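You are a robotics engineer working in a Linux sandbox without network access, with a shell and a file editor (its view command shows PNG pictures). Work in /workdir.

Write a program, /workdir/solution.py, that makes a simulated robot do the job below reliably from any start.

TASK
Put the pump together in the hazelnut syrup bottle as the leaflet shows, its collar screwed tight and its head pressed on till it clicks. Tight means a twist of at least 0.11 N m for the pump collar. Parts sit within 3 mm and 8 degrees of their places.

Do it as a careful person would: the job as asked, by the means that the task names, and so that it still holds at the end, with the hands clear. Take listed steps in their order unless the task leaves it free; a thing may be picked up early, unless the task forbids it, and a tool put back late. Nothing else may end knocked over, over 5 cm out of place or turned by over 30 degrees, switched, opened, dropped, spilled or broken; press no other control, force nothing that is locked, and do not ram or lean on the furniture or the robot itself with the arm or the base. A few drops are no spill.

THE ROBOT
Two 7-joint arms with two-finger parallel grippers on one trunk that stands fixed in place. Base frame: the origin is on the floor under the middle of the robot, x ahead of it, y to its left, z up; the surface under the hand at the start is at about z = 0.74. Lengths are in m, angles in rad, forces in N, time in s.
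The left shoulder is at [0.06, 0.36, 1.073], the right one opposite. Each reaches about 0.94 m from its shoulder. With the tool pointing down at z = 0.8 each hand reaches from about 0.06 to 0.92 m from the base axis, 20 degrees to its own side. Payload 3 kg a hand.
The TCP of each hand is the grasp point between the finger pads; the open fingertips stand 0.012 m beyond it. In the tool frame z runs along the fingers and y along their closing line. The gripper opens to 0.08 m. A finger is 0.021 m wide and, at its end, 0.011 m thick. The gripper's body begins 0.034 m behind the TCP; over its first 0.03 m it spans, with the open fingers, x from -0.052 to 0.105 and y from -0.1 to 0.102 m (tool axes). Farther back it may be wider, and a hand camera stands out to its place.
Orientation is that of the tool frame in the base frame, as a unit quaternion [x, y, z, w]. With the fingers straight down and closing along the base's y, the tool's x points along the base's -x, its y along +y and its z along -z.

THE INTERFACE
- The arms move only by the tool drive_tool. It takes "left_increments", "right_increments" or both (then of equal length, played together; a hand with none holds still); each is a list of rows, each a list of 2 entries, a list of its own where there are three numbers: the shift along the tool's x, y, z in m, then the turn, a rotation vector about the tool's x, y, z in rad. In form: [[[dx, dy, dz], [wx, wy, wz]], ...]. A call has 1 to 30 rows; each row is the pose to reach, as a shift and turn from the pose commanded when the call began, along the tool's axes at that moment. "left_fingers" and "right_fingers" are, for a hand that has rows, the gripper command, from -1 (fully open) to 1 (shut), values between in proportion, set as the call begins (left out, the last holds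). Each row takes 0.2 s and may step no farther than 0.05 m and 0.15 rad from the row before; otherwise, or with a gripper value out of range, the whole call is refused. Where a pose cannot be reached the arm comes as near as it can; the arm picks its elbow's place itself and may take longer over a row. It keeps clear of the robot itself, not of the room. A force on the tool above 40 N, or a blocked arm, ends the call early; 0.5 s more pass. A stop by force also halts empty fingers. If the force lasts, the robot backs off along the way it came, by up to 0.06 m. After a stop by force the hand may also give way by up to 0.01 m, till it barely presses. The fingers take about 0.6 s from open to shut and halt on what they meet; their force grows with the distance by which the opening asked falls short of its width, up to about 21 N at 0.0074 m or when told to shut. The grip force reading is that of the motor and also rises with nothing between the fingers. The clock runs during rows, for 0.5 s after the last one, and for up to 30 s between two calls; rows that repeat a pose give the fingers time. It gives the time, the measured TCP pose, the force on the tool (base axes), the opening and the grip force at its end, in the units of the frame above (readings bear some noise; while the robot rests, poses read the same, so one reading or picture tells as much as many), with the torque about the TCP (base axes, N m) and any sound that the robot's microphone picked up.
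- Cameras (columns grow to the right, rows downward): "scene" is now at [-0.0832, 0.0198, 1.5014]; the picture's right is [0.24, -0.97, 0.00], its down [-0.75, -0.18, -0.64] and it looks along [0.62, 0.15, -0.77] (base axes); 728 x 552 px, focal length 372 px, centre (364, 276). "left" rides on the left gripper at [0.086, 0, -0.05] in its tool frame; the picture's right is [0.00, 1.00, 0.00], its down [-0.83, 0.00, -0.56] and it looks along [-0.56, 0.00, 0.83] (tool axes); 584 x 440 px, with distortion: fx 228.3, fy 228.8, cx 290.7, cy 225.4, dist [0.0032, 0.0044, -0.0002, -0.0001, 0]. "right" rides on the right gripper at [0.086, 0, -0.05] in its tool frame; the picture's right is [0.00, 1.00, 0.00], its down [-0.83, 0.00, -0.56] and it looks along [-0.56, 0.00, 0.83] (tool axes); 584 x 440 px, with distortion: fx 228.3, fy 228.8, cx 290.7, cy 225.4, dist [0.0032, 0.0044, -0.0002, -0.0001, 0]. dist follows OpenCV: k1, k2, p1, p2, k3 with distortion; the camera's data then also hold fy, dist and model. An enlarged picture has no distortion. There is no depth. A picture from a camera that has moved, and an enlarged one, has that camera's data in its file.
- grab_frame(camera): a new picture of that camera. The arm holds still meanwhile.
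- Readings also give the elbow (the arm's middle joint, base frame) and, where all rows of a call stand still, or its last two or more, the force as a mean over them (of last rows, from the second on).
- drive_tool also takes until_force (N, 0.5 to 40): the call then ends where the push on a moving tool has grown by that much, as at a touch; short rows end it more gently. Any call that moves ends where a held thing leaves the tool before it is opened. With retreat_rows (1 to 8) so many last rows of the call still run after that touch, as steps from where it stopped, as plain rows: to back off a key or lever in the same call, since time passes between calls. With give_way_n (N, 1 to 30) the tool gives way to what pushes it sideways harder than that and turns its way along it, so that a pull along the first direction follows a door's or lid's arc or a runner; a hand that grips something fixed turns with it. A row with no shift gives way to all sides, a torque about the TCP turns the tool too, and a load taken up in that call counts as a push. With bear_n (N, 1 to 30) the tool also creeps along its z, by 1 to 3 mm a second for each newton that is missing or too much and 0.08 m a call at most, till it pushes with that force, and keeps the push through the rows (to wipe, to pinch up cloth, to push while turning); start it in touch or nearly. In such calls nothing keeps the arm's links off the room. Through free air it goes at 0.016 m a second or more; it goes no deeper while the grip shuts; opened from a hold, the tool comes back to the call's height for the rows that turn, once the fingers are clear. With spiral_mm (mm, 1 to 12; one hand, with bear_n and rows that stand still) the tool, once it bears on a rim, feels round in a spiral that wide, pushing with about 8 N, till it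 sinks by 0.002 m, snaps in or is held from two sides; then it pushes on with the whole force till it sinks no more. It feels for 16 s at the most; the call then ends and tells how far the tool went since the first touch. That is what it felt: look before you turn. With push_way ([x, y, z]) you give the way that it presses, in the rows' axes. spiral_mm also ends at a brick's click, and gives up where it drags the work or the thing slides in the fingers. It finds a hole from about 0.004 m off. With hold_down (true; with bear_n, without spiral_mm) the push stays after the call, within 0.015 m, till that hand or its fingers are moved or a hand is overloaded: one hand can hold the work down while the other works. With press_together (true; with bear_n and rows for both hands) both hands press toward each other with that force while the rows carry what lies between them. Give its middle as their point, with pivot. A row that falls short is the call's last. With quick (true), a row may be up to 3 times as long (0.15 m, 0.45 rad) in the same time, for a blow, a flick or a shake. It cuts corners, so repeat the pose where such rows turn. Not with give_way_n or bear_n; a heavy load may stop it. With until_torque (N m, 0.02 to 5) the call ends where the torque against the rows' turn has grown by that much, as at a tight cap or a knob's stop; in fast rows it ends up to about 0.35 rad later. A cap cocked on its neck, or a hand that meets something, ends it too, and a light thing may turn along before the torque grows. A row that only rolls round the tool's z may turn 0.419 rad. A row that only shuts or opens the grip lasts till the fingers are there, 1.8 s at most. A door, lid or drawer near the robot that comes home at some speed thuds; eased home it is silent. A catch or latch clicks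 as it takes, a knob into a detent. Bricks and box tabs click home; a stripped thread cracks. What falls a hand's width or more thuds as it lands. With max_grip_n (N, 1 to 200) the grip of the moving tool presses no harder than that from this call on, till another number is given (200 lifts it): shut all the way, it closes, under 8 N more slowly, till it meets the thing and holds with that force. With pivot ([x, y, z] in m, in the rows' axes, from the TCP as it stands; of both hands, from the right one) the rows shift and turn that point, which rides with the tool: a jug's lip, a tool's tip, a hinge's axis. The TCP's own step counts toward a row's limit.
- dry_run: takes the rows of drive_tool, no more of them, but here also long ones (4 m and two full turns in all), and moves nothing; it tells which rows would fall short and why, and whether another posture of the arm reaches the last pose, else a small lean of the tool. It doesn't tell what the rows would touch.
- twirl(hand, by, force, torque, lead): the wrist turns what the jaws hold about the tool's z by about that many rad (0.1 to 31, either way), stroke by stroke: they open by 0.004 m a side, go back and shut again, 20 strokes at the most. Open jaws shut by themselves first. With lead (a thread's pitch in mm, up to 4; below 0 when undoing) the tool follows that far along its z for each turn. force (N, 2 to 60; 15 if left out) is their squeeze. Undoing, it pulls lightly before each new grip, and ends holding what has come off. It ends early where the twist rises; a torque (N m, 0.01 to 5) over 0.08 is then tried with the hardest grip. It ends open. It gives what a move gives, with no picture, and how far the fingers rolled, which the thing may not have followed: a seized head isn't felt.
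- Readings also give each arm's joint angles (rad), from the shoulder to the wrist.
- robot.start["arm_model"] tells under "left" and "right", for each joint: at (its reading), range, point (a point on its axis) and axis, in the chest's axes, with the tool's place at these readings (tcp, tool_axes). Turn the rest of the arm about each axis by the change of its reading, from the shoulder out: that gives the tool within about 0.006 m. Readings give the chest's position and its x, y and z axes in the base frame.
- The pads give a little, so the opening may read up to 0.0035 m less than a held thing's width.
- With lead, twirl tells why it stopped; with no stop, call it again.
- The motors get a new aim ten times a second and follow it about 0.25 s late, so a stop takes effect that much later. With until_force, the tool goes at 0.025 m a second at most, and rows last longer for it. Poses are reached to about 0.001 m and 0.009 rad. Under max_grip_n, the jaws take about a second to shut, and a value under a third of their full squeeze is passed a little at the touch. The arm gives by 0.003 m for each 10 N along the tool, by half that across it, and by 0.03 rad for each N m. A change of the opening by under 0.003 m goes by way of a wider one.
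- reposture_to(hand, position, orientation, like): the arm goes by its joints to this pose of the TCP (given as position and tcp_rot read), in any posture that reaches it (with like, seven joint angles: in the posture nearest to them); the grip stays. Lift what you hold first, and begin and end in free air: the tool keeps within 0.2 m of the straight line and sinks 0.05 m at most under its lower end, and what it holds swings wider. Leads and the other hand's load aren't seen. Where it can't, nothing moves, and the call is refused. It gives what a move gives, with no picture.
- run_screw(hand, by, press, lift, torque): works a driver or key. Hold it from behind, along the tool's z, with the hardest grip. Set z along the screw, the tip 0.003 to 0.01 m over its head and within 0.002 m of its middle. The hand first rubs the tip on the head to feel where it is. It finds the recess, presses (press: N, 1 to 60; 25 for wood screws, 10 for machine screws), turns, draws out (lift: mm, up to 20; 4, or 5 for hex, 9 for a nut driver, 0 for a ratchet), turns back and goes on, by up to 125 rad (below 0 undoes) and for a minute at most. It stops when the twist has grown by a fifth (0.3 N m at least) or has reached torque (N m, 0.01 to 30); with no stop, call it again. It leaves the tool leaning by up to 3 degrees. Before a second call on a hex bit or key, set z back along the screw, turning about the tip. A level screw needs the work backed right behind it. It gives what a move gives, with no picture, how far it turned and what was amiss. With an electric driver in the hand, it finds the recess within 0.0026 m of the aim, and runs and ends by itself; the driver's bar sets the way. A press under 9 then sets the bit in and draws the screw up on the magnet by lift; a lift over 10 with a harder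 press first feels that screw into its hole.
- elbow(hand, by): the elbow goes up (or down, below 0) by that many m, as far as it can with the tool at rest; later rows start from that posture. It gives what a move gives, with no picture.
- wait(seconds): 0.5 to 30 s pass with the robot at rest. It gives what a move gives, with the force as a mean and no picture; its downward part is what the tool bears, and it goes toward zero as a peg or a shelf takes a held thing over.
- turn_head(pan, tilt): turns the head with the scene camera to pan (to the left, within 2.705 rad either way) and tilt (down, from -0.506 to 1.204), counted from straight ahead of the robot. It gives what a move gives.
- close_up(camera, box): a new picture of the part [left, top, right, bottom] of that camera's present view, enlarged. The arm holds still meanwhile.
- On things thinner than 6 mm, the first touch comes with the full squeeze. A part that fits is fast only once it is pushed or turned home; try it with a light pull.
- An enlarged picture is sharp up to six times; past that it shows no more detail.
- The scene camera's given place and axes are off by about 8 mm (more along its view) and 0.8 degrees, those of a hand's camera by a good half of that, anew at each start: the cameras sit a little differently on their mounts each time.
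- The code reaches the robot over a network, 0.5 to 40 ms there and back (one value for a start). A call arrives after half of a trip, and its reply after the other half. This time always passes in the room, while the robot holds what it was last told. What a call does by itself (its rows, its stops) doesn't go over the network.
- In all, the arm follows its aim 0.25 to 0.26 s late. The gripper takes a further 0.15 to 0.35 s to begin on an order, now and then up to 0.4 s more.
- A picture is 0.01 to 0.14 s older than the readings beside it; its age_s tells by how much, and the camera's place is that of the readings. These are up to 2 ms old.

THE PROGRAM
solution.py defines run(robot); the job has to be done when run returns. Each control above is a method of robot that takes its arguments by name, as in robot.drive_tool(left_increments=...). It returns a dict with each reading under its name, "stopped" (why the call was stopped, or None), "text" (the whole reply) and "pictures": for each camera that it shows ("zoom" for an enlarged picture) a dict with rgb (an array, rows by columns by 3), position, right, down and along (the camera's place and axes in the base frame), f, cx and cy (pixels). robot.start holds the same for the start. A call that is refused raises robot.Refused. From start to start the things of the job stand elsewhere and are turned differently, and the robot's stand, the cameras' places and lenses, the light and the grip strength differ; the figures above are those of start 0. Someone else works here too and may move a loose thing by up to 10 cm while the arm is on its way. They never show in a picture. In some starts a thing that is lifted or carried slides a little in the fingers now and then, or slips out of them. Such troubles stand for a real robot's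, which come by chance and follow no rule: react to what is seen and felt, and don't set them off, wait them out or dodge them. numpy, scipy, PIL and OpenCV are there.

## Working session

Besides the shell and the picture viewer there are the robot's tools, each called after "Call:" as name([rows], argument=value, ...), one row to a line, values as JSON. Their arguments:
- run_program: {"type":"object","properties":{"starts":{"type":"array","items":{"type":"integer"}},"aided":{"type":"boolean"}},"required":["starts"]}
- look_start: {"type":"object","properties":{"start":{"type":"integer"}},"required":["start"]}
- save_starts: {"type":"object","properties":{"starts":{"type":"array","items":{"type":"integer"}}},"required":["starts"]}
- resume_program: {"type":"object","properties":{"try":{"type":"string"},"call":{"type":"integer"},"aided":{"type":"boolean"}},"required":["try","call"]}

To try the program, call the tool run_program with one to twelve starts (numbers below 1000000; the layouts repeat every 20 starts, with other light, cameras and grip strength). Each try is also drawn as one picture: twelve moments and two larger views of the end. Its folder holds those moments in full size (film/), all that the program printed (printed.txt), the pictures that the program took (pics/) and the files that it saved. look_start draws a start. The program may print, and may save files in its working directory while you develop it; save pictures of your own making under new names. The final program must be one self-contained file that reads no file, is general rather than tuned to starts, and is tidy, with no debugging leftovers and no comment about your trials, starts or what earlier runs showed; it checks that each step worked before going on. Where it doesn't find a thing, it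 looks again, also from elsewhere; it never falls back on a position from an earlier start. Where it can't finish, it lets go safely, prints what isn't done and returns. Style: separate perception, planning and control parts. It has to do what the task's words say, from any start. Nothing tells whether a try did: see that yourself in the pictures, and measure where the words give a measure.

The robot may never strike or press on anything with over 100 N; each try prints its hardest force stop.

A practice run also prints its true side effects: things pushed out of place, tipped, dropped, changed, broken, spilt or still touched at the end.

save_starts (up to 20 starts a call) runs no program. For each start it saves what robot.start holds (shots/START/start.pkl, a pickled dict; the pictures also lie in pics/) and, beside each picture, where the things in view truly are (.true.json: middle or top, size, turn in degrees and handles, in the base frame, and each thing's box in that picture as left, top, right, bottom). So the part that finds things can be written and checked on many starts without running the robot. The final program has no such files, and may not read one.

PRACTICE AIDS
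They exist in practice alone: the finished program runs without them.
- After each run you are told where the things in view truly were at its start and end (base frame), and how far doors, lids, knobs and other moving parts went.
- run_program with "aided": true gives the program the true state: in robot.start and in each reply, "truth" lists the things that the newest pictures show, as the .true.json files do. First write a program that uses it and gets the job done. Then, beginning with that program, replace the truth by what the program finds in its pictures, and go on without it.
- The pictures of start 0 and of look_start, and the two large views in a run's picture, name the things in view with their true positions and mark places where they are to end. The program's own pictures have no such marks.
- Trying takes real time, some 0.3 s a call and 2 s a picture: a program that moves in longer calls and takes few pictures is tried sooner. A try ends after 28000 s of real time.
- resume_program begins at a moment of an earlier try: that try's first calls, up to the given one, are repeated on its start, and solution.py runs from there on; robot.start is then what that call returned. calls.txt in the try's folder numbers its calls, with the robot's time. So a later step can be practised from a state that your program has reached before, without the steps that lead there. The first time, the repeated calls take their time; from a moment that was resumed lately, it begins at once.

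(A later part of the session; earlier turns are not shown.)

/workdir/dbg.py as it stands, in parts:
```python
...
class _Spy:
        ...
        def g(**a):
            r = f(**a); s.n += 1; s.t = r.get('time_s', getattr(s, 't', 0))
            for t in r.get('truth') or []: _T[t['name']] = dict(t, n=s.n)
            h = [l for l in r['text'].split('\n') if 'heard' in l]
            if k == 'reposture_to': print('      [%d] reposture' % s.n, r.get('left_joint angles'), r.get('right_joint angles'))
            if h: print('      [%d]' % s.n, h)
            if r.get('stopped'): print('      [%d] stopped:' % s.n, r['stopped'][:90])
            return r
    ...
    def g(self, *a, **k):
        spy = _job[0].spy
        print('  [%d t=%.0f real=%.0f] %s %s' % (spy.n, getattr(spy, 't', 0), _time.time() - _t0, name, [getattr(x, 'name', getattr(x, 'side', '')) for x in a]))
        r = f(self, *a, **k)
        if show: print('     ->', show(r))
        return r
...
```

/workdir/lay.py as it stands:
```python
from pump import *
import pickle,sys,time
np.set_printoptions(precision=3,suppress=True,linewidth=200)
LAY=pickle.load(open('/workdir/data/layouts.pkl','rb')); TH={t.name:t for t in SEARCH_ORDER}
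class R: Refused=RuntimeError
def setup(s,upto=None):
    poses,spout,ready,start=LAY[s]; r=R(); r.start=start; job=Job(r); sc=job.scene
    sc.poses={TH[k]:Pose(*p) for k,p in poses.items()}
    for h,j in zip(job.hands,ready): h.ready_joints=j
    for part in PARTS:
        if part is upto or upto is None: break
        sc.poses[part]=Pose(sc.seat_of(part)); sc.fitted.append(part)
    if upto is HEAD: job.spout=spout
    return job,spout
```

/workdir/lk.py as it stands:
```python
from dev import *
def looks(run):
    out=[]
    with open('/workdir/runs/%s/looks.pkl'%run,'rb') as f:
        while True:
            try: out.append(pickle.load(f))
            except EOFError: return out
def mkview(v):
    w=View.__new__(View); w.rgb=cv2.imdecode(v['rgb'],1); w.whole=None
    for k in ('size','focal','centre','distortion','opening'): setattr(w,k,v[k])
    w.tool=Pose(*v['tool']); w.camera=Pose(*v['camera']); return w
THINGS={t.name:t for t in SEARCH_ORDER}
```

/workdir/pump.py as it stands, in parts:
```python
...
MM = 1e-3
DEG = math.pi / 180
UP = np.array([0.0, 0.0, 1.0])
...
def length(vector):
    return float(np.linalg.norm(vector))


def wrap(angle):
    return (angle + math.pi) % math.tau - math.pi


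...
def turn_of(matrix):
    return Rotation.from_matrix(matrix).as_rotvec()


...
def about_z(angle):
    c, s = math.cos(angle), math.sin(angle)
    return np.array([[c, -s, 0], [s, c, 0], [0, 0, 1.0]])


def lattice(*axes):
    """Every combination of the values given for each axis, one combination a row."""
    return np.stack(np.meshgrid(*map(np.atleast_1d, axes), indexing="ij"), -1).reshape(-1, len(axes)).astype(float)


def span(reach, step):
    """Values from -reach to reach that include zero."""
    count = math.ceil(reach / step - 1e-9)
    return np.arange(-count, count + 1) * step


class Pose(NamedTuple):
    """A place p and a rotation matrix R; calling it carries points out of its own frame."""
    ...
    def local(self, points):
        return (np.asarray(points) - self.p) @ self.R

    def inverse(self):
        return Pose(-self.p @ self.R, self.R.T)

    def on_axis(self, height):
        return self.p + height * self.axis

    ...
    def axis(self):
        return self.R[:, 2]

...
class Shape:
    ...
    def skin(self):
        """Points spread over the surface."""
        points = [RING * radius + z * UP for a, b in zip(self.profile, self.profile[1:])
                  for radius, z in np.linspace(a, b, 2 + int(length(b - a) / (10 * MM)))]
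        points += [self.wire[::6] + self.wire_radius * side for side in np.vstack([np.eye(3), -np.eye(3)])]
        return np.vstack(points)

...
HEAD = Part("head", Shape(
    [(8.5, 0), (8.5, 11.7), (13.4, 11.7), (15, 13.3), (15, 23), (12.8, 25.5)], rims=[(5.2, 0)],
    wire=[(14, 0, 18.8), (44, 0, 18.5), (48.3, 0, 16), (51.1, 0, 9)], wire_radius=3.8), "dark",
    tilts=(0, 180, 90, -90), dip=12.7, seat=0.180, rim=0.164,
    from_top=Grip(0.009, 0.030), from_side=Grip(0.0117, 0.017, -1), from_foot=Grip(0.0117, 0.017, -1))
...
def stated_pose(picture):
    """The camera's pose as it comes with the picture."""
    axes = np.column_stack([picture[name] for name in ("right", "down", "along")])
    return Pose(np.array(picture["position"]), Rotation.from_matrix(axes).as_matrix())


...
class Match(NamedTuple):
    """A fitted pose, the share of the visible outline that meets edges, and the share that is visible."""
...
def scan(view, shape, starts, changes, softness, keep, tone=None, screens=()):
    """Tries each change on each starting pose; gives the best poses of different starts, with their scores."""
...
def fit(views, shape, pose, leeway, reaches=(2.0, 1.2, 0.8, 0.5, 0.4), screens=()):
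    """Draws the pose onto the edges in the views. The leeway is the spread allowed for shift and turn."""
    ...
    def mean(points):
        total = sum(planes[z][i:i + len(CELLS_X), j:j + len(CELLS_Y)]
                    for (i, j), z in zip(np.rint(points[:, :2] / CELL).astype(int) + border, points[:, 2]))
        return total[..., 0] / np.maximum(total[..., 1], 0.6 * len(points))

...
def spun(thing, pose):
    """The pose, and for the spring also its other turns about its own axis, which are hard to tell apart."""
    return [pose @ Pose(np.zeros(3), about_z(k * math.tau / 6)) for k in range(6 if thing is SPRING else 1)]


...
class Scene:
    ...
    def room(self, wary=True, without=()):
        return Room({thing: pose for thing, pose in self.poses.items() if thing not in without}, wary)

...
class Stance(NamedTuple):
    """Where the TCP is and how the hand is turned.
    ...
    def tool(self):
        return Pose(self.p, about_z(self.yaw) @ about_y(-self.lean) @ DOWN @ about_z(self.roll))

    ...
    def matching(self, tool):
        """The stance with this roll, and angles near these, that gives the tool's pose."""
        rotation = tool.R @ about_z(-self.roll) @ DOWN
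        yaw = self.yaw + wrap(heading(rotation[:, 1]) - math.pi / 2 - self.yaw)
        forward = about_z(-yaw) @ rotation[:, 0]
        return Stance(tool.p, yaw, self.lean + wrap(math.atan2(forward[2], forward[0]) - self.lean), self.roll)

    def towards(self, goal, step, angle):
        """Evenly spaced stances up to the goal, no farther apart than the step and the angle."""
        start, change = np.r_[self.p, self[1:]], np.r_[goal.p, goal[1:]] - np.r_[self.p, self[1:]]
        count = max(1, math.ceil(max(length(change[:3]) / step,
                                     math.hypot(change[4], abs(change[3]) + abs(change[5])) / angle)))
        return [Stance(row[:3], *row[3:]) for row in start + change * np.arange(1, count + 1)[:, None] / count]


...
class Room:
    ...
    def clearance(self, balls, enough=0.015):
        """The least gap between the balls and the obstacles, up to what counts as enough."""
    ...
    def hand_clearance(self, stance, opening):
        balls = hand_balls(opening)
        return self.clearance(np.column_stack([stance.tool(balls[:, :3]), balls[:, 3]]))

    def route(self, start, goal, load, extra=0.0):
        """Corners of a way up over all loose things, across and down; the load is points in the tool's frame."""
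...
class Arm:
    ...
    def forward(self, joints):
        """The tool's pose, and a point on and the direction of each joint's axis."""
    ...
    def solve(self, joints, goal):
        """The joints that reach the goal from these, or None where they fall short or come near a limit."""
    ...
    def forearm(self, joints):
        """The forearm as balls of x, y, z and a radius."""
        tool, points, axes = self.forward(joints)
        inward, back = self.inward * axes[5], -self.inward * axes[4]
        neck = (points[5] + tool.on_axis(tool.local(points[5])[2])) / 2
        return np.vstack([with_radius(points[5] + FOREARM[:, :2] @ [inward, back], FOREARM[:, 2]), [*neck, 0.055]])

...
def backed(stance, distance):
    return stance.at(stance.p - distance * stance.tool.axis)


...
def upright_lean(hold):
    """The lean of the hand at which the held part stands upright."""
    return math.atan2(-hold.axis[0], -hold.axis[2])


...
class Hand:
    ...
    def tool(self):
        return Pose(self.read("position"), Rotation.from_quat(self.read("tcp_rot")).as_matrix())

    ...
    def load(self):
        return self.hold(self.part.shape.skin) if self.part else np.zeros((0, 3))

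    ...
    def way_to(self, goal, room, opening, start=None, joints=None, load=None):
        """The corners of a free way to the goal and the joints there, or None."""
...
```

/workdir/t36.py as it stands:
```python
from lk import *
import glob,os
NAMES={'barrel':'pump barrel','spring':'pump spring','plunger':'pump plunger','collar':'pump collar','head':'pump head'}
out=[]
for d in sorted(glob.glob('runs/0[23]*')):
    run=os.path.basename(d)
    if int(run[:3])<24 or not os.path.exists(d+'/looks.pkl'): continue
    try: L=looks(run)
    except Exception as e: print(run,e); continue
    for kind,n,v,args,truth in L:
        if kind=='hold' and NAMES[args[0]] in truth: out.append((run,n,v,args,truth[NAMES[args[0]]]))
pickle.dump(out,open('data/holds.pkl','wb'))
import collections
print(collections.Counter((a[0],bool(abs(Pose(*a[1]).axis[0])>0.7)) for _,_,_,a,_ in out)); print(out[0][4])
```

Call:
run_program(starts=[129,121,125])

```text
start 129: the program ran to its end; ended at 659 s after 475 calls; force stops 0; side effects: none; picture: runs/043_start129/film.png
truly, at the start (base frame, m): hazelnut syrup bottle middle [0.524, -0.117, 0.812], turned 17.0 degrees; pump barrel middle [0.591, 0.128, 0.825], turned -83.0 degrees; pump spring middle [0.657, 0.033, 0.747], turned -83.0 degrees; pump plunger middle [0.672, 0.19, 0.767], turned -136.0 degrees; pump collar middle [0.539, 0.256, 0.756], turned 123.0 degrees; pump head middle [0.645, -0.123, 0.753], turned 161.0 degrees; drying stand middle [0.6, 0.051, 0.773], turned -83.0 degrees; worn burr middle [0.46, 0.51, 0.752], turned -70.0 degrees; scrap tray middle [0.61, 0.51, 0.754], turned -90.0 degrees; pump leaflet middle [0.836, 0.069, 0.873], turned -96.0 degrees
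truly, at the end (base frame, m): hazelnut syrup bottle middle [0.525, -0.116, 0.812], turned 19.0 degrees; pump barrel middle [0.525, -0.116, 0.824], turned -78.0 degrees; pump plunger middle [0.525, -0.117, 0.906], turned -136.0 degrees; pump collar middle [0.525, -0.116, 0.888], turned 130.0 degrees; pump head middle [0.532, -0.136, 0.933], turned 20.0 degrees; bean funnel middle [0.53, 0.68, 0.873], turned -90.0 degrees; blue espresso cup middle [0.44, -0.64, 0.771], turned -85.0 degrees; worn burr middle [0.46, 0.51, 0.752], turned -70.0 degrees; red espresso cup middle [0.43, -0.75, 0.771], turned -78.0 degrees; green espresso cup middle [0.555, -0.635, 0.771], turned -110.0 degrees
                                                                                                                                                                                                                                                                                                                                                                                                                                                                                                                                                                                                                                                                                                                                                                                                                                                                                                                                                                                                                                                                                                                                                                                                                                                                                                                                                                                                                                                                                                                                                                                                                                                                                                                                                                     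                                                                                                                                                                                                                                                                                                                                                                                                                                                                                                                                                                                                                                                                                                                                                                                                                             .

start 121: the program ran to its end; ended at 523 s after 391 calls; force stops 0; side effects: none; picture: runs/043_start121/film.png
truly, at the start (base frame, m): hazelnut syrup bottle middle [0.318, -0.104, 0.812], turned 59.0 degrees; pump barrel middle [0.361, 0.18, 0.825], turned -88.0 degrees; pump spring middle [0.539, 0.111, 0.758], turned 110.0 degrees; pump plunger middle [0.285, 0.172, 0.747], turned 92.0 degrees; pump collar middle [0.487, -0.14, 0.756], turned 113.0 degrees; pump head middle [0.274, -0.042, 0.753], turned 122.0 degrees; drying stand middle [0.364, 0.102, 0.773], turned -88.0 degrees; pump leaflet middle [0.805, -0.04, 0.873], turned -90.0 degrees; green espresso cup middle [0.455, -0.585, 0.771], turned -110.0 degrees; milk portion middle [0.55, -0.635, 0.753], turned -60.0 degrees
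truly, at the end (base frame, m): hazelnut syrup bottle middle [0.318, -0.108, 0.812], turned 62.0 degrees; pump barrel middle [0.318, -0.108, 0.824], turned -88.0 degrees; pump plunger middle [0.318, -0.107, 0.906], turned 103.0 degrees; pump collar middle [0.318, -0.108, 0.888], turned 121.0 degrees; pump head middle [0.335, -0.116, 0.933], turned 63.0 degrees; bean funnel middle [0.43, 0.73, 0.873], turned -90.0 degrees; blue espresso cup middle [0.34, -0.59, 0.771], turned -85.0 degrees; green espresso cup middle [0.455, -0.585, 0.771], turned -110.0 degrees; worn burr middle [0.36, 0.56, 0.752], turned -70.0 degrees; red espresso cup middle [0.33, -0.7, 0.771], turned -78.0 degrees; yellow espresso cup middle [0.445, -0.695, 0.771], turned -65.0 degrees; scrap tray middle [0.51, 0.56, 0.754], turned -90.0 degrees; milk portion middle [0.55, -0.635, 0.753], turned -60.0 degrees
                                                                                                                                                                                                                                                                                                                                                                                                                                                                                                                                                                                                                                                                                                                                                                                                                                                                                                                                                                                                                                                                                                                                                                                                                                                                                                                                                                                                                                                                                                                                                                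                                                                                                                                                                                                                                                                                                                                                                                                                                                                                                                                                                                                                                                                                                                                                                                                                                                                                                                                                                                                                                  .

start 125: the program ran to its end; ended at 472 s after 384 calls; force stops 0; side effects: none; picture: runs/043_start125/film.png
truly, at the start (base frame, m): hazelnut syrup bottle middle [0.487, 0.125, 0.812], turned -175.0 degrees; pump barrel middle [0.594, 0.218, 0.825], turned -91.0 degrees; pump spring middle [0.66, 0.042, 0.758], turned -27.0 degrees; pump plunger middle [0.443, -0.031, 0.767], turned 4.0 degrees; pump collar middle [0.463, 0.209, 0.756], turned 60.0 degrees; pump head middle [0.653, 0.157, 0.753], turned -25.0 degrees; drying stand middle [0.593, 0.14, 0.773], turned -91.0 degrees
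truly, at the end (base frame, m): hazelnut syrup bottle middle [0.486, 0.127, 0.812], turned -177.0 degrees; pump barrel middle [0.486, 0.127, 0.824], turned -94.0 degrees; pump plunger middle [0.486, 0.128, 0.906], turned -154.0 degrees; pump collar middle [0.486, 0.127, 0.887], turned 52.0 degrees; pump head middle [0.485, 0.147, 0.934], turned -178.0 degrees; bean funnel middle [0.53, 0.73, 0.873], turned -90.0 degrees; blue espresso cup middle [0.44, -0.59, 0.771], turned -85.0 degrees; worn burr middle [0.46, 0.56, 0.752], turned -70.0 degrees; red espresso cup middle [0.43, -0.7, 0.771], turned -78.0 degrees; green espresso cup middle [0.555, -0.585, 0.771], turned -110.0 degrees
                                                                                                                                                                                                                                                                                                                                                                                                                                                                                                                                                                                                                                                                                                                                                                                                                                                                                                                                                                                                                                                                                                                                                                                                                                                                                                                                                                                                                                                                                                                                                                                                                                                                                                                                                                        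                                                                                                                                                                                                                                                                                                                                                                                                                                                                                                                                                                                                                                                                                                                                                                                                                          .
```

```bash
cd /workdir && for d in runs/043_*; do echo == $d; grep -E -A1 'grasp \[' $d/printed.txt | grep -- '->' | cut -c1-90; grep -E 'Could not|While|Not done|straighten|travel failed|reposture|hand_over|adjust_head|set_down' $d/printed.txt | cut -c1-190; done; python3 - <<'E'
import pickle
LAY=pickle.load(open('/workdir/data/layouts.pkl','rb'))
print(LAY[29][3]['arm_model']['left']['range'], LAY[29][2])
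E
```

```text
== runs/043_start121
     -> left p [360.73 180.06 902.56] yaw 0 lean 0 open 37 margin 1
     -> left p [538.79 111.3  773.31] yaw 0 lean 0 open 31 margin 1
     -> right p [272.26 171.83 753.5 ] yaw 3 lean 0 open 26 margin 1
     -> right p [ 486.68 -140.08  772.81] yaw 0 lean 0 open 45 margin 1
     -> right p [290.13 -31.78 768.88] yaw -60 lean 15 open 33 margin 1
     -> left p [290.13 -31.78 768.88] yaw -75 lean 15 open 33 margin 1
  <straighten 298> right [ 0.7  -0.44  0.09  2.78  0.06  0.8  -0.69] [ 0.32 -0.11  0.98] [81.97  0.24  0.  ]
      [300] reposture [-0.049, -0.714, -0.405, 2.468, -0.274, 1.358, -0.3] [0.234, -0.686, 0.305, 2.628, 0.209, 1.182, 0.393]
  <travel failed> right [ 0.29 -0.03  0.97] [-60.  15.   0.] joints [ 0.23 -0.69  0.3   2.63  0.21  1.18  0.39] the right hand has no way to its goal
Could not press on the head yet: the right hand has no way to its goal
  [334 t=432 real=850] hand_over ['left']
== runs/043_start125
     -> left p [591.86 218.58 902.71] yaw 0 lean 0 open 37 margin 1
     -> left p [659.96  41.62 773.32] yaw 0 lean 0 open 31 margin 1
     -> left p [442.46 -31.01 786.85] yaw 0 lean 0 open 26 margin 1
     -> left p [462.04 209.21 772.77] yaw -75 lean 0 open 45 margin 1
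     -> left p [661.43 174.29 763.95] yaw -85 lean -15 open 39 margin 1
  [344 t=423 real=874] adjust_head ['left', '', '', '', '']
  [361 t=444 real=916] adjust_head ['left', '', '', '', '']
== runs/043_start129
     -> left p [589.74 128.44 902.69] yaw 0 lean 0 open 37 margin 1
     -> left p [674.28  35.69 753.58] yaw 6 lean 0 open 31 margin 1
     -> right p [431.22  -6.46 753.5 ] yaw -30 lean 0 open 31 margin 1
     -> right p [473.5   28.28 753.5 ] yaw -27 lean 0 open 31 margin 1
     -> left p [672.04 190.13 786.84] yaw 0 lean 0 open 26 margin 1
     -> left p [538.43 255.57 772.78] yaw 0 lean 0 open 45 margin 1
     -> right p [ 649.36 -104.61  768.86] yaw -30 lean -15 open 33 margin 1
Could not put in the spring yet: the spring stops 25 mm short of its place
  <straighten 132> left [-0.34  0.98  1.04  1.75  1.08  1.24 -2.26] [ 0.53 -0.11  1.05] [-120.45  102.51    0.  ]
      [134] reposture [0.279, -0.681, 0.269, 2.632, 0.178, 1.175, 0.417] [-0.031, -0.737, -0.422, 2.482, -0.286, 1.356, -0.286]
  [144 t=165 real=349] set_down ['left']
Could not put in the spring yet: the spring is not where it was
  [416 t=566 real=1162] hand_over ['right']
[[-2.86234, 2.86234], [-1.72788, 1.72788], [-2.86234, 2.86234], [0.10472, 3.03687], [-2.86234, 2.86234], [-0.57596, 3.12414], [-3.64774, 2.07694]] [array([ 0.32521421, -0.67034815,  0.22654706,  2.63018037,  0.15191677,
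        1.17329781,  0.44455527]), array([ 0.39263358, -0.66226403,  0.16695757,  2.63131215,  0.11128452,
        1.16799563,  0.48083933])]
```

```bash
cd /workdir && awk '/Done: put in the barrel/{f=1} /Done: put in the spring/{f=0} f' runs/043_start129/printed.txt | grep -v -E 'track (bottle|drying|head|collar|plunger)|<state' | cut -c1-150 | head -70; ls runs/043_start129/ | grep -E 'hold|spring' | tr '\n' ' '
```

```text
Done: put in the barrel
  [91 t=95 real=200] grasp ['spring', 'left', '']
     -> left p [674.28  35.69 753.58] yaw 6 lean 0 open 31 margin 1
    [97] track spring su 0.53 vi 1.00 moved [-7.03 -1.69 -0.01] at [637.6  30.9 747.4]
    [100] track spring su 0.58 vi 1.00 moved [ 3.24  0.26 -0.08] at [640.9  31.2 747.4]
  [111 t=122 real=240] insert ['left']
    [114] track barrel su 0.83 vi 0.55 moved [0.55 0.3  0.18] at [ 525.8 -116.3  750.7]
    [117] hold spring su 0.58 vi 0.96 moved [ 1.8   0.12 -3.11] pitch 12.7 w 13.8 at [ 524.6 -113.5  926.7]
    [119] track barrel su 0.75 vi 0.31 moved [-2.41 -1.86 -0.28] at [ 524.9 -119.6  750.4]
      [127] stopped: stopped in row 2 (left hand): the force on the tool changed by as much as was asked; the c
      [128] stopped: stopped in row 2 (left hand): the force on the tool changed by as much as was asked; the c
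   short 9.639289363574942 [-0.2  0.9  0.3]
    [129] hold spring su 0.51 vi 1.00 moved [-16.78  -0.17  -5.7 ] pitch 15.2 w 13.8 at [ 530.1 -110.1  901.2]
Could not put in the spring yet: the spring stops 25 mm short of its place
  [129 t=146 real=299] recover []
  <straighten 132> left [-0.34  0.98  1.04  1.75  1.08  1.24 -2.26] [ 0.53 -0.11  1.05] [-120.45  102.51    0.  ]
      [134] reposture [0.279, -0.681, 0.269, 2.632, 0.178, 1.175, 0.417] [-0.031, -0.737, -0.422, 2.482, -0.286, 1.356, -0.286]
  [144 t=165 real=349] set_down ['left']
    [146] hold spring su 0.55 vi 0.99 moved [-1.49  0.    1.17] pitch -0.1 w 13.8 at [ 337.   169.6 1091. ]
      [148] stopped: stopped in row 8 (left hand): the force on the tool changed by as much as was asked; the c
  [151 t=188 real=381] grasp ['spring', 'left', '']
     -> right p [431.22  -6.46 753.5 ] yaw -30 lean 0 open 31 margin 1
    [157] track spring su 0.45 vi 1.00 moved [-8.29  6.58 -0.12] at [397.2  15.1 747.3]
    [160] track spring su 0.00 vi 1.00 moved [2.8  1.14 0.  ] at [400.   16.2 747.3]
Could not put in the spring yet: the spring is not where it was
  [160 t=208 real=414] recover []
    [176] track spring su 0.00 vi 1.00 moved [-3.51 -3.19  0.  ] at [393.7  11.9 747.3]
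    [177] track spring su 0.00 vi 1.00 moved [-0.47 -0.41  0.  ] at [396.7  14.7 747.3]
    [183] identify spring near [455.  40.] credit 0.43 at [447.   41.8 747.5]
  [183 t=223 real=465] grasp ['spring', 'right', '']
     -> right p [473.5   28.28 753.5 ] yaw -27 lean 0 open 31 margin 1
    [189] track spring su 0.46 vi 1.00 moved [-0.07  0.72  0.09] at [446.9  42.5 747.6]
    [192] track spring su 0.57 vi 1.00 moved [ 1.5  -0.93 -0.05] at [448.4  41.6 747.6]
  [203 t=263 real=513] insert ['right']
    [206] track barrel su 0.77 vi 0.55 moved [ 1.74 -1.05  0.14] at [ 525.4 -118.9  750.5]
    [209] hold spring su 0.55 vi 0.95 moved [-1.75  0.14  1.32] pitch -1.0 w 14.2 at [ 524.7 -115.8  929.5]
    [211] track barrel su 0.79 vi 0.30 moved [-2.01  4.53 -0.61] at [ 524.1 -114.6  749.9]
      [218] stopped: stopped in row 3 (right hand): the force on the tool changed by as much as was asked; the 
   rim [ 0.29 -0.39  2.48]
   short 0.6287630938925926 [0.3 1.4 0.4]
  [228 t=296 real=591] confirm_seat ['spring']
    [233] track barrel su 0.66 vi 0.80 moved [-0.31 -1.94  0.56] at [ 523.8 -116.5  750.5]
   coils 0.53503275
dbg_0067_hold.jpg dbg_0097_spring.jpg dbg_0100_spring.jpg dbg_0117_hold.jpg dbg_0129_hold.jpg dbg_0146_hold.jpg dbg_0157_spring.jpg dbg_0160_spring.jpg dbg_0176_spring.jpg dbg_0177_spring.jpg dbg_0189_spring.jpg dbg_0192_spring.jpg dbg_0209_hold.jpg dbg_0255_hold.jpg dbg_0294_hold.jpg dbg_0423_hold.jpg dbg_0439_hold.jpg 
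```

```bash
cd /workdir && python3 - <<'E'
import cv2,numpy as np
d='runs/043_start129/'
ims=[cv2.resize(cv2.imread(d+f),(440,330)) for f in ('dbg_0097_spring.jpg','dbg_0100_spring.jpg','dbg_0117_hold.jpg','dbg_0129_hold.jpg','dbg_0157_spring.jpg','dbg_0209_hold.jpg')]
cv2.imwrite('/tmp/m.png',np.vstack([np.hstack(ims[:3]),np.hstack(ims[3:])]))
E
```

```text
(no output)
```

View /tmp/m.png

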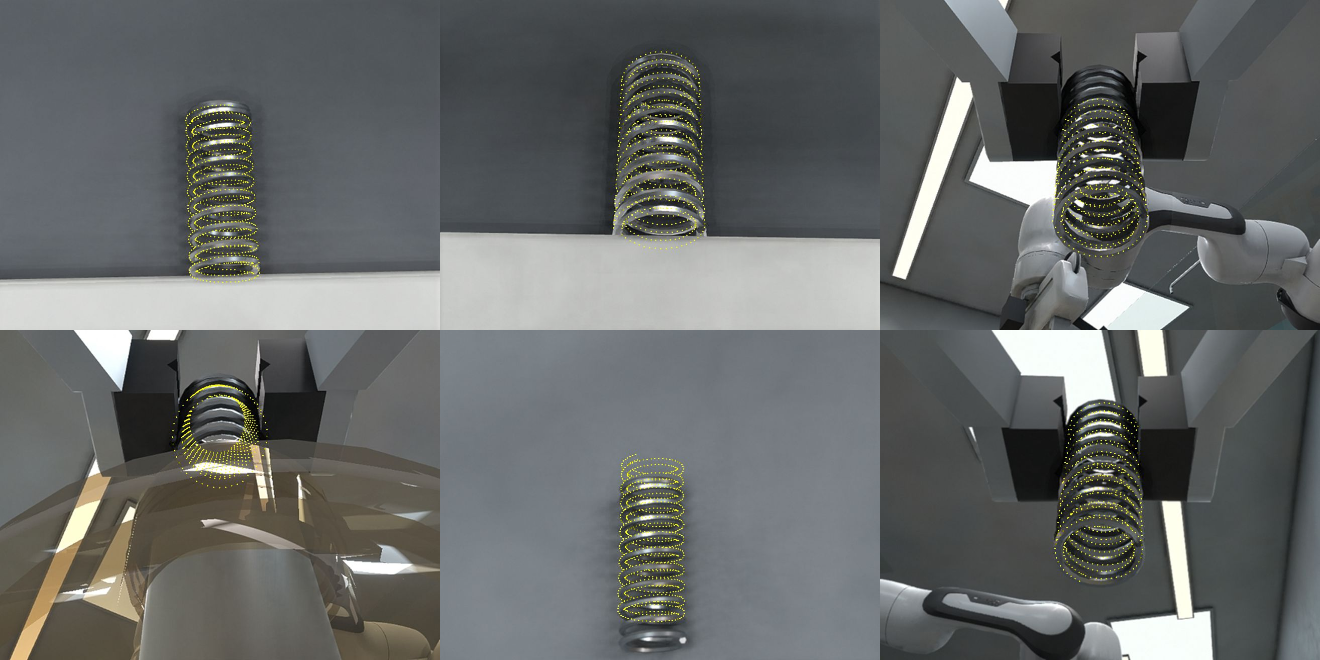

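```bash
cd /workdir && python3 t36.py | head -1 && cat > t42.py <<'E'
from lk import *
np.set_printoptions(precision=1)
H=[h for h in pickle.load(open('data/holds.pkl','rb')) if h[3][0]=='spring']; out=[]
for run,n,v,args,t in H[int(sys.argv[1])::2]:
    part=THINGS[args[0]]; hold,tool=Pose(*args[1]),Pose(*args[2]); view=mkview(v)
    changes = lattice(span(9 * MM, MM), 0, span(14 * MM, MM), 0, span(15 * DEG, 3 * DEG), 0)
    if abs(hold.axis[0]) > 0.7: changes = changes[:, [2, 1, 0, 3, 4, 5]]
    near=changes[(np.abs(changes)<=[2.1*MM,1,2.1*MM,1,3.1*DEG,1]).all(1)]
    starts = spun(part, hold)
    slack = np.array([1.5 * MM, 0.5 * MM, 1.5 * MM, 0.7 * DEG, 3 * DEG, 0.7 * DEG]); slack[3:] += 8 * DEG * np.abs(hold.axis) * [1, 0, 1]
    S = [(0,hold)] + scan(view, part.shape, starts, changes, 0.7 * MM, 2)+scan(view, part.shape, starts, near, 0.7 * MM, 2)
    ms = [Match(hold,0,0)]+[fit([view], part.shape, start, slack, (1.2, 0.8, 0.5, 0.4)) for _,start in S]
    lo,hi=part.shape.skin.min(0),part.shape.skin.max(0); mid=(lo+hi)/2
    rows=[]
    for m in ms:
        w=tool@m.pose; d=w(mid)-t['centre']; e=length(d[:2])+part.shape.height/2*max(0,abs(w.tilt/DEG-t['tilt'])-0.5)*DEG
        rows.append((m.support,m.visible,length(m.pose.p-hold.p)*1000,wrap(upright_lean(m.pose)-upright_lean(hold))/DEG,d[2]*1000,e*1000))
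    out.append((run,n,part.name,bool(abs(hold.axis[0])>0.7),rows))
pickle.dump(out,open('data/sc%s.pkl'%sys.argv[1],'wb'))
E
(python3 t42.py 0 &) ; python3 t42.py 1; sleep 15; cat > t43.py <<'E'
import pickle,numpy as np
C=pickle.load(open('data/sc0.pkl','rb'))+pickle.load(open('data/sc1.pkl','rb'))
def ev(name,f):
    R=np.array([f(r[4]) for r in C]); e=R[:,5]; z=abs(R[:,4])
    print('%-16s lat med %.1f 90%% %.1f max %.1f >3: %d | ax med %.1f 90%% %.1f max %.1f'%(name,np.median(e),np.percentile(e,90),e.max(),(e>3).sum(),np.median(z),np.percentile(z,90),z.max()))
ev('prior',lambda r:r[0]); ev('current',lambda r:max(r[1:4],key=lambda m:m[0]-0.01*m[2]))
for kd in (0.01,0.02,0.03):
  for kp in (0,0.005,0.01,0.02): ev('d%.2f p%.3f'%(kd,kp),lambda r:max(r[1:],key=lambda m:m[0]-kd*m[2]-kp*abs(m[3])))
for run,n,p,side,rows in C:
    if rows[0][5]>3 or abs(rows[0][4])>4: print(run[:3],run[9:],n,' | '.join('%.2f d%.0f p%.0f z%.0f e%.1f'%(m[0],m[2],m[3],m[4],m[5]) for m in (rows[0],max(rows[2:4]),max(rows[4:]+rows[1:2]))))
E
python3 t43.py
```

```text
Counter({('spring', False): 62, ('head', False): 32, ('barrel', True): 26, ('collar', False): 24, ('barrel', False): 15, ('plunger', True): 15, ('plunger', False): 15, ('spring', True): 2})
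prior            lat med 1.2 90% 3.8 max 6.4 >3: 13 | ax med 0.5 90% 2.2 max 12.0
current          lat med 1.8 90% 3.8 max 6.5 >3: 18 | ax med 0.8 90% 3.4 max 12.0
d0.01 p0.000     lat med 2.0 90% 3.8 max 9.8 >3: 17 | ax med 0.8 90% 2.4 max 10.4
d0.01 p0.005     lat med 1.7 90% 3.9 max 9.8 >3: 16 | ax med 0.7 90% 2.4 max 11.5
d0.01 p0.010     lat med 1.2 90% 3.7 max 6.5 >3: 15 | ax med 0.8 90% 3.4 max 12.0
d0.01 p0.020     lat med 1.1 90% 3.7 max 6.5 >3: 15 | ax med 0.8 90% 3.4 max 12.0
d0.02 p0.000     lat med 1.9 90% 4.2 max 6.5 >3: 16 | ax med 0.7 90% 2.4 max 12.0
d0.02 p0.005     lat med 1.4 90% 3.9 max 6.5 >3: 14 | ax med 0.7 90% 2.4 max 12.0
d0.02 p0.010     lat med 1.3 90% 3.9 max 6.5 >3: 14 | ax med 0.7 90% 2.4 max 12.0
d0.02 p0.020     lat med 1.2 90% 3.9 max 6.5 >3: 13 | ax med 0.7 90% 2.4 max 12.0
d0.03 p0.000     lat med 1.4 90% 3.9 max 6.5 >3: 14 | ax med 0.7 90% 2.4 max 12.0
d0.03 p0.005     lat med 1.2 90% 3.9 max 6.5 >3: 14 | ax med 0.6 90% 2.4 max 12.0
d0.03 p0.010     lat med 1.3 90% 3.9 max 6.5 >3: 13 | ax med 0.7 90% 2.4 max 12.0
d0.03 p0.020     lat med 1.2 90% 3.9 max 6.5 >3: 13 | ax med 0.7 90% 2.4 max 12.0
029 60 332 0.00 d0 p0 z1 e3.9 | 0.61 d4 p-3 z0 e0.7 | 0.68 d0 p0 z1 e3.9
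029 60 358 0.00 d0 p0 z2 e3.8 | 0.56 d3 p-6 z4 e3.5 | 0.73 d0 p0 z2 e3.8
029 73 160 0.00 d0 p0 z-1 e3.2 | 0.53 d4 p-10 z1 e1.8 | 0.60 d0 p0 z-1 e3.4
029 73 197 0.00 d0 p0 z4 e3.8 | 0.49 d15 p-16 z-10 e4.4 | 0.55 d3 p3 z1 e0.6
029 73 223 0.00 d0 p0 z4 e4.3 | 0.48 d17 p-15 z-10 e5.2 | 0.58 d0 p0 z4 e4.4
029 73 354 0.00 d0 p0 z-0 e3.3 | 0.59 d2 p-8 z1 e1.0 | 0.62 d0 p-1 z-0 e3.0
039 37 280 0.00 d0 p0 z12 e5.9 | 0.56 d11 p5 z2 e2.2 | 0.47 d2 p-3 z10 e7.3
029 60 344 0.00 d0 p0 z2 e3.6 | 0.55 d4 p-0 z-0 e1.2 | 0.71 d0 p0 z2 e3.6
029 73 146 0.00 d0 p0 z-2 e3.2 | 0.56 d2 p-2 z-0 e3.5 | 0.61 d0 p-0 z-2 e3.2
029 73 212 0.00 d0 p0 z4 e4.9 | 0.52 d16 p-15 z-9 e4.8 | 0.54 d2 p-1 z4 e3.4
029 73 237 0.00 d0 p0 z4 e4.3 | 0.55 d5 p0 z1 e2.1 | 0.57 d0 p0 z4 e4.2
029 73 310 0.00 d0 p0 z0 e3.2 | 0.55 d2 p-4 z-0 e2.7 | 0.64 d0 p-0 z0 e3.2
039 37 250 0.00 d0 p0 z12 e6.4 | 0.54 d12 p-0 z1 e0.9 | 0.49 d2 p-3 z10 e9.8
```

```bash
cd /workdir && cat > t44.py <<'E'
from lk import *
H=pickle.load(open('data/holds.pkl','rb')); out=[]
for run,n,v,args,t in H[int(sys.argv[1])::2]:
    part=THINGS[args[0]]; hold,tool=Pose(*args[1]),Pose(*args[2]); view=mkview(v)
    changes = lattice(span(9 * MM, MM), 0, span(14 * MM, MM), 0, span(15 * DEG, 3 * DEG), 0)
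    if abs(hold.axis[0]) > 0.7: changes = changes[:, [2, 1, 0, 3, 4, 5]]
    near=lattice(span(2*MM,MM),0,span(2*MM,MM),0,span(3*DEG,3*DEG),0)
    spins = span(20 * DEG, 5 * DEG) if part is HEAD else [0]
    starts = [start @ Pose(np.zeros(3), about_z(spin)) for start in spun(part, hold) for spin in spins]
    slack = np.array([1.5 * MM, 0.5 * MM, 1.5 * MM, 0.7 * DEG, 3 * DEG, 0.7 * DEG]); slack[3:] += 8 * DEG * np.abs(hold.axis) * [1, 0, 1]
    S = [(0,hold)] + scan(view, part.shape, starts, near, 0.7 * MM, 2)+scan(view, part.shape, starts, changes, 0.7 * MM, 2)
    ms = [Match(hold,0,0)]+[fit([view], part.shape, start, slack, (1.2, 0.8, 0.5, 0.4)) for _,start in S]
    lo,hi=part.shape.skin.min(0),part.shape.skin.max(0); mid=np.array([0.0195,0,0.0127]) if part is HEAD else (lo+hi)/2
    rows=[]; g=hold.local(np.zeros(3))[2]
    for m in ms:
        w=tool@m.pose; d=w(mid)-t['centre']; e=length(d)+part.shape.height/2*max(0,abs(w.tilt/DEG-t['tilt'])-0.5)*DEG
        rows.append((m.support,m.visible,length(m.pose.p-hold.p)*1000,wrap(upright_lean(m.pose)-upright_lean(hold))/DEG,abs(turn_of(hold.R.T @ m.pose.R)[2]) * (part is HEAD),e*1000,length(m.pose.on_axis(g)-hold.on_axis(g))*1000))
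    out.append((run,n,part.name,bool(abs(hold.axis[0])>0.7),rows))
pickle.dump(out,open('data/nc%s.pkl'%sys.argv[1],'wb'))
E
python3 t44.py 0 & python3 t44.py 1; wait; cat > t45.py <<'E'
import pickle,numpy as np,collections
C=pickle.load(open('data/nc0.pkl','rb'))+pickle.load(open('data/nc1.pkl','rb'))
def ev(name,f):
    G=collections.defaultdict(list)
    for run,n,p,side,rows in C: G[p[:3]+'ts'[side]].append(f(rows)[5])
    print('%-14s'%name,' '.join('%s %.1f/%.1f/%d'%(k,np.median(G[k]),np.mean(np.minimum(G[k],12)),(np.array(G[k])>3.5).sum()) for k in sorted(G) if k not in('colt','sprs')))
ev('prior',lambda r:r[0]); ev('current',lambda r:max([r[1]]+r[-(len(r)-2)//2:],key=lambda m:m[0]-0.01*m[2]-0.7*m[4]))
for kd in (0.005,0.01,0.02):
  for kp in (0.005,0.01,0.02): ev('g%.3f p%.3f'%(kd,kp),lambda r:max(r[1:],key=lambda m:m[0]-kd*m[6]-kp*abs(m[3])-0.7*m[4]))
E
python3 t45.py
```

```text
prior          bars 3.9/5.6/15 bart 2.4/3.0/3 heat 1.2/1.7/2 plus 1.5/3.4/6 plut 1.0/1.2/1 sprt 1.4/2.3/11
current        bars 2.4/4.0/7 bart 2.0/2.8/1 heat 1.1/1.3/0 plus 2.9/3.6/5 plut 1.0/1.1/0 sprt 2.4/2.6/15
g0.005 p0.005  bars 2.0/3.5/5 bart 2.0/2.8/1 heat 1.1/1.3/0 plus 3.0/2.9/3 plut 1.0/1.2/1 sprt 1.8/2.3/13
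g0.005 p0.010  bars 2.0/3.5/5 bart 2.0/2.8/1 heat 1.1/1.2/0 plus 2.9/2.9/3 plut 1.0/1.2/1 sprt 1.6/2.3/12
g0.005 p0.020  bars 2.0/3.5/5 bart 2.0/2.8/1 heat 1.1/1.2/0 plus 2.9/3.0/3 plut 1.0/1.2/1 sprt 1.5/2.2/12
g0.010 p0.005  bars 2.0/3.5/5 bart 2.0/2.7/1 heat 1.1/1.2/0 plus 2.9/2.9/3 plut 1.0/1.2/1 sprt 2.0/2.6/13
g0.010 p0.010  bars 2.0/3.5/5 bart 2.0/2.7/1 heat 1.1/1.2/0 plus 2.9/2.9/3 plut 1.0/1.2/1 sprt 1.7/2.5/13
g0.010 p0.020  bars 2.0/3.5/5 bart 2.0/2.7/1 heat 1.1/1.2/0 plus 2.9/3.0/3 plut 1.0/1.1/0 sprt 1.6/2.5/13
g0.020 p0.005  bars 2.0/3.7/5 bart 2.0/2.7/1 heat 1.1/1.2/0 plus 2.9/2.9/3 plut 1.0/1.2/1 sprt 1.7/2.5/13
g0.020 p0.010  bars 2.2/3.7/5 bart 2.0/2.7/1 heat 1.1/1.2/0 plus 2.9/2.9/3 plut 1.0/1.1/0 sprt 1.7/2.6/13
g0.020 p0.020  bars 2.2/3.4/5 bart 2.0/2.7/1 heat 1.1/1.2/0 plus 2.9/2.9/3 plut 1.0/1.1/0 sprt 1.6/2.5/13
```

```bash
cd /workdir && cat > solution.py <<'E'
import numpy as np
def run(robot):
    s=robot.start
    for k in s:
        if 'joint' in k or 'position' in k or 'rot' in k or 'elbow' in k or 'width' in k: print(k,s[k])
    like=[0.32,-0.67,0.23,2.63,0.15,1.17,0.44]
    for pos in ([0.35,0.17,1.09],):
        try: r=robot.reposture_to(hand='left',position=pos,orientation=[0,1,0,0],like=like); print('ok',r['left_joint angles'])
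        except robot.Refused as e: print('refused',e)
E
```

```text
(no output)
```

Call:
resume_program(try="042_start129", call=347)

```text
start 129: the program ran to its end; ended at 428 s after 1 calls; force stops 0; side effects: none; picture: runs/044_start129/film.png
truly, at the start (base frame, m): hazelnut syrup bottle middle [0.524, -0.117, 0.812], turned 17.0 degrees; pump barrel middle [0.591, 0.128, 0.825], turned -83.0 degrees; pump spring middle [0.657, 0.033, 0.747], turned -83.0 degrees; pump plunger middle [0.672, 0.19, 0.767], turned -136.0 degrees; pump collar middle [0.539, 0.256, 0.756], turned 123.0 degrees; pump head middle [0.645, -0.123, 0.753], turned 161.0 degrees; drying stand middle [0.6, 0.051, 0.773], turned -83.0 degrees; worn burr middle [0.46, 0.51, 0.752], turned -70.0 degrees; scrap tray middle [0.61, 0.51, 0.754], turned -90.0 degrees; pump leaflet middle [0.836, 0.069, 0.873], turned -96.0 degrees
truly, at the end (base frame, m): hazelnut syrup bottle middle [0.525, -0.117, 0.812], turned 14.0 degrees; pump barrel middle [0.524, -0.118, 0.824], turned 126.0 degrees; pump spring middle [0.524, -0.118, 0.861], turned -19.0 degrees; pump plunger middle [0.672, 0.19, 0.767], turned -136.0 degrees; pump collar middle [0.539, 0.256, 0.756], turned 123.0 degrees; pump head middle [0.645, -0.123, 0.753], turned 161.0 degrees; drying stand middle [0.6, 0.051, 0.773], turned -83.0 degrees
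left_position [0.577, -0.2229, 0.8652]
left_tcp_rot [0.731, -0.681, 0.029, 0.013]
left_width 0.0001
left_joint angles [1.468, 1.485, -1.426, 1.065, 1.468, 1.44, 2.054]
left_elbow [0.1713, 0.0529, 1.0872]
right_position [0.4197, -0.5415, 1.5848]
right_tcp_rot [-0.403, 0.605, -0.516, 0.453]
right_width 0.0298
right_joint angles [0.958, -1.225, -0.496, 2.04, -1.475, 0.925, -0.756]
right_elbow [-0.0666, -0.6067, 1.2465]
left joints allow a turn about the tool's z of [5.76, 0.0]
chest position [-0.0001, -0.0, 1.0731]
ok [0.321, -0.674, 0.23, 2.634, 0.155, 1.168, 0.442]
```

```bash
cd /workdir && cat > t46.py <<'E'
from lay import *
import json,glob
job,spout=setup(29,HEAD); L,Rr=job.hands; room=job.scene.room()
for f in sorted(glob.glob('runs/042_start129/pics/*.json'))[-4:]:
    pic=json.load(open(f)); t=stated_pose(pic)@L.stated_mount.inverse(); print(f[-14:],t.p,'z',t.axis,'x',t.R[:,0])
pic=json.load(open('runs/042_start129/pics/421_zoom.json')); t=stated_pose(pic)@L.stated_mount.inverse()
best=min(((length(Stance(t.p,-1.57,-1.57,r).matching(t).tool.R-t.R),r) for r in span(3.14,0.01)))
for y0,l0 in ((1.57,-1.57),(-1.57,1.57),(-1.57,-1.57)):
    for r in span(3.14,0.02):
        s=Stance(t.p,y0,l0,r)
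        if length(s.tool.R-t.R)<0.12: print(np.array(s[1:])/DEG,length(s.tool.R-t.R))
E
python3 t46.py
```

```text
/350_zoom.json [ 0.65  -0.108  0.969] z [-0.221  0.126 -0.967] x [-0.839  0.481  0.254]
/354_zoom.json [ 0.65  -0.104  0.807] z [-0.225  0.136 -0.965] x [-0.815  0.516  0.263]
/373_zoom.json [ 0.448 -0.01   1.119] z [-0.003  0.97   0.244] x [-0.001 -0.244  0.97 ]
/421_zoom.json [0.449 0.015 1.198] z [-0.005 -0.999 -0.035] x [ 0.91  -0.019  0.413]
[ 89.954 -89.954 -69.901] 0.11735125531454092
[ 89.954 -89.954 -68.755] 0.09244008410239711
[ 89.954 -89.954 -67.609] 0.07011442205713384
[ 89.954 -89.954 -66.463] 0.053715526851563375
[ 89.954 -89.954 -65.317] 0.04953744366769969
[ 89.954 -89.954 -64.171] 0.06018310589378368
[ 89.954 -89.954 -63.025] 0.07993143531193737
[ 89.954 -89.954 -61.879] 0.1037011856190154
[-89.954  89.954 110.008] 0.11957535295093538
[-89.954  89.954 111.154] 0.09456615021560698
[-89.954  89.954 112.3  ] 0.0720007441455536
[-89.954  89.954 113.446] 0.05498926818760141
[-89.954  89.954 114.592] 0.04962618489968188
[-89.954  89.954 115.737] 0.05917049442295021
[-89.954  89.954 116.883] 0.0783490384220306
[-89.954  89.954 118.029] 0.10185271978351582
```

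```bash
cd /workdir && cat > t46.py <<'E'
from lay import *
job,spout=setup(29,HEAD); L,Rr=job.hands; room=job.scene.room()
np.set_printoptions(precision=2)
def run(j,stances):
    for a,b in zip(stances,stances[1:]):
        for s in a.towards(b,0.02,0.1):
            for _ in range(5):
                tool,points,axes=L.arm.forward(j); g=s.tool
                miss=np.r_[g.p-tool.p,0.3*turn_of(g.R@tool.R.T)]; sl=np.vstack([np.cross(axes,tool.p-points).T,0.3*axes.T])
                j=j+sl.T@np.linalg.solve(sl@sl.T+1e-4*np.eye(6),miss)
    return j
goal=Stance(np.array([0.449,0.015,1.12]),math.pi/2,-88*DEG,-65*DEG)
for ready in (L.ready_joints,np.array([-0.05,-0.71,0.4,2.47,0.27,1.36,0.3]),np.array([0.8,-0.7,-0.15,2.6,-0.1,1.17,0.7])):
    j0=run(ready,[L.lookout,L.lookout]); j=run(j0,[L.lookout,L.rest,backed(goal,0.14)]); j2=run(j,[backed(goal,0.14),goal])
    print('ready',j0,'\n backed',j,'\n goal',j2,'free',np.minimum(j2-L.arm.limits[:,0],L.arm.limits[:,1]-j2))
    print(' way to lookout',L.way_to(L.lookout,room,0.03,goal,j2) is not None,[round(s.yaw/DEG) for s in [Stance(job.scene.mouth+0.04*UP,y) for y in span(300*DEG,40*DEG)] if L.way_to(s,room,0.03,goal,j2)])
E
python3 t46.py
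```

```text
ready [ 0.33 -0.67  0.23  2.63  0.15  1.17  0.44] 
 backed [ 0.01 -0.28 -0.01  2.62  1.55  1.54  1.94] 
 goal [ 0.19 -0.19  0.21  2.53  1.85  1.29  1.91] free [2.68 1.54 2.65 0.51 1.01 1.83 0.17]
 way to lookout True [-160, -120, -80, -40, 0, 40]
ready [ 0.03 -0.74  0.48  2.62  0.34  1.22  0.28] 
 backed [-0.31 -0.3   0.3   2.62  1.59  1.63  1.94] 
 goal [-0.14 -0.21  0.52  2.53  1.88  1.35  1.93] free [2.72 1.51 2.34 0.51 0.98 1.77 0.15]
 way to lookout True [-160, -120, -80, -40, 0, 40]
ready [ 0.78 -0.66 -0.18  2.63 -0.12  1.17  0.68] 
 backed [ 0.49 -0.32 -0.45  2.62  1.48  1.42  1.95] 
 goal [ 0.67 -0.19 -0.26  2.52  1.81  1.22  1.89] free [2.19 1.54 2.61 0.52 1.05 1.79 0.19]
 way to lookout True [-160, -120, -80, -40, 0, 40]
```

```bash
cd /workdir && cat > t47.py <<'E'
from lay import *
np.set_printoptions(precision=3)
job,spout=setup(21,HEAD); L,Rr=job.hands; sc=job.scene; room=sc.room(without=[HEAD])
g=Stance(np.array([0.29013,-0.03178,0.76888]),-60*DEG,15*DEG); top=sc.room().route(g,g,Rr.load)[0]
for j in (Rr.ready_joints,np.array([0.234,-0.686,0.305,2.628,0.209,1.182,0.393])):
    print(j); cs=[Rr.lookout]+room.route(Rr.lookout,top,Rr.load)+[g]
    for s in [s for a,b in zip(cs,cs[1:]) for s in a.towards(b,0.05,0.25)][-7:]:
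        j2=Rr.arm.solve(j,s.tool)
        if j2 is None: print('  none at',s.p); break
        j=j2; print('  ',s.p,j,'%.3f %.3f'%(room.clearance(Rr.arm.forearm(j)),room.hand_clearance(s,0.033)))
E
python3 t47.py
```

```text
[ 0.244 -0.683  0.298  2.628  0.201  1.182  0.4  ]
   [ 0.302 -0.059  0.993] [ 0.063 -0.567  0.919  2.656  0.298  0.911  1.538] 0.015 0.015
   [ 0.29  -0.032  0.968] [-0.075 -0.491  1.128  2.584  0.258  0.921  1.853] 0.015 0.015
   [ 0.29  -0.032  0.968] [-0.075 -0.491  1.128  2.584  0.258  0.921  1.853] 0.015 0.015
   [ 0.29  -0.032  0.918] [-0.228 -0.373  1.31   2.625  0.194  0.761  1.936] 0.015 0.015
  none at [ 0.29  -0.032  0.869]
[ 0.234 -0.686  0.305  2.628  0.209  1.182  0.393]
   [ 0.302 -0.059  0.993] [ 0.053 -0.574  0.929  2.656  0.309  0.914  1.53 ] 0.015 0.015
   [ 0.29  -0.032  0.968] [-0.085 -0.501  1.139  2.583  0.272  0.924  1.842] 0.015 0.015
   [ 0.29  -0.032  0.968] [-0.085 -0.501  1.139  2.583  0.272  0.924  1.842] 0.015 0.015
   [ 0.29  -0.032  0.918] [-0.237 -0.386  1.322  2.624  0.214  0.763  1.922] 0.015 0.015
  none at [ 0.29  -0.032  0.869]
```

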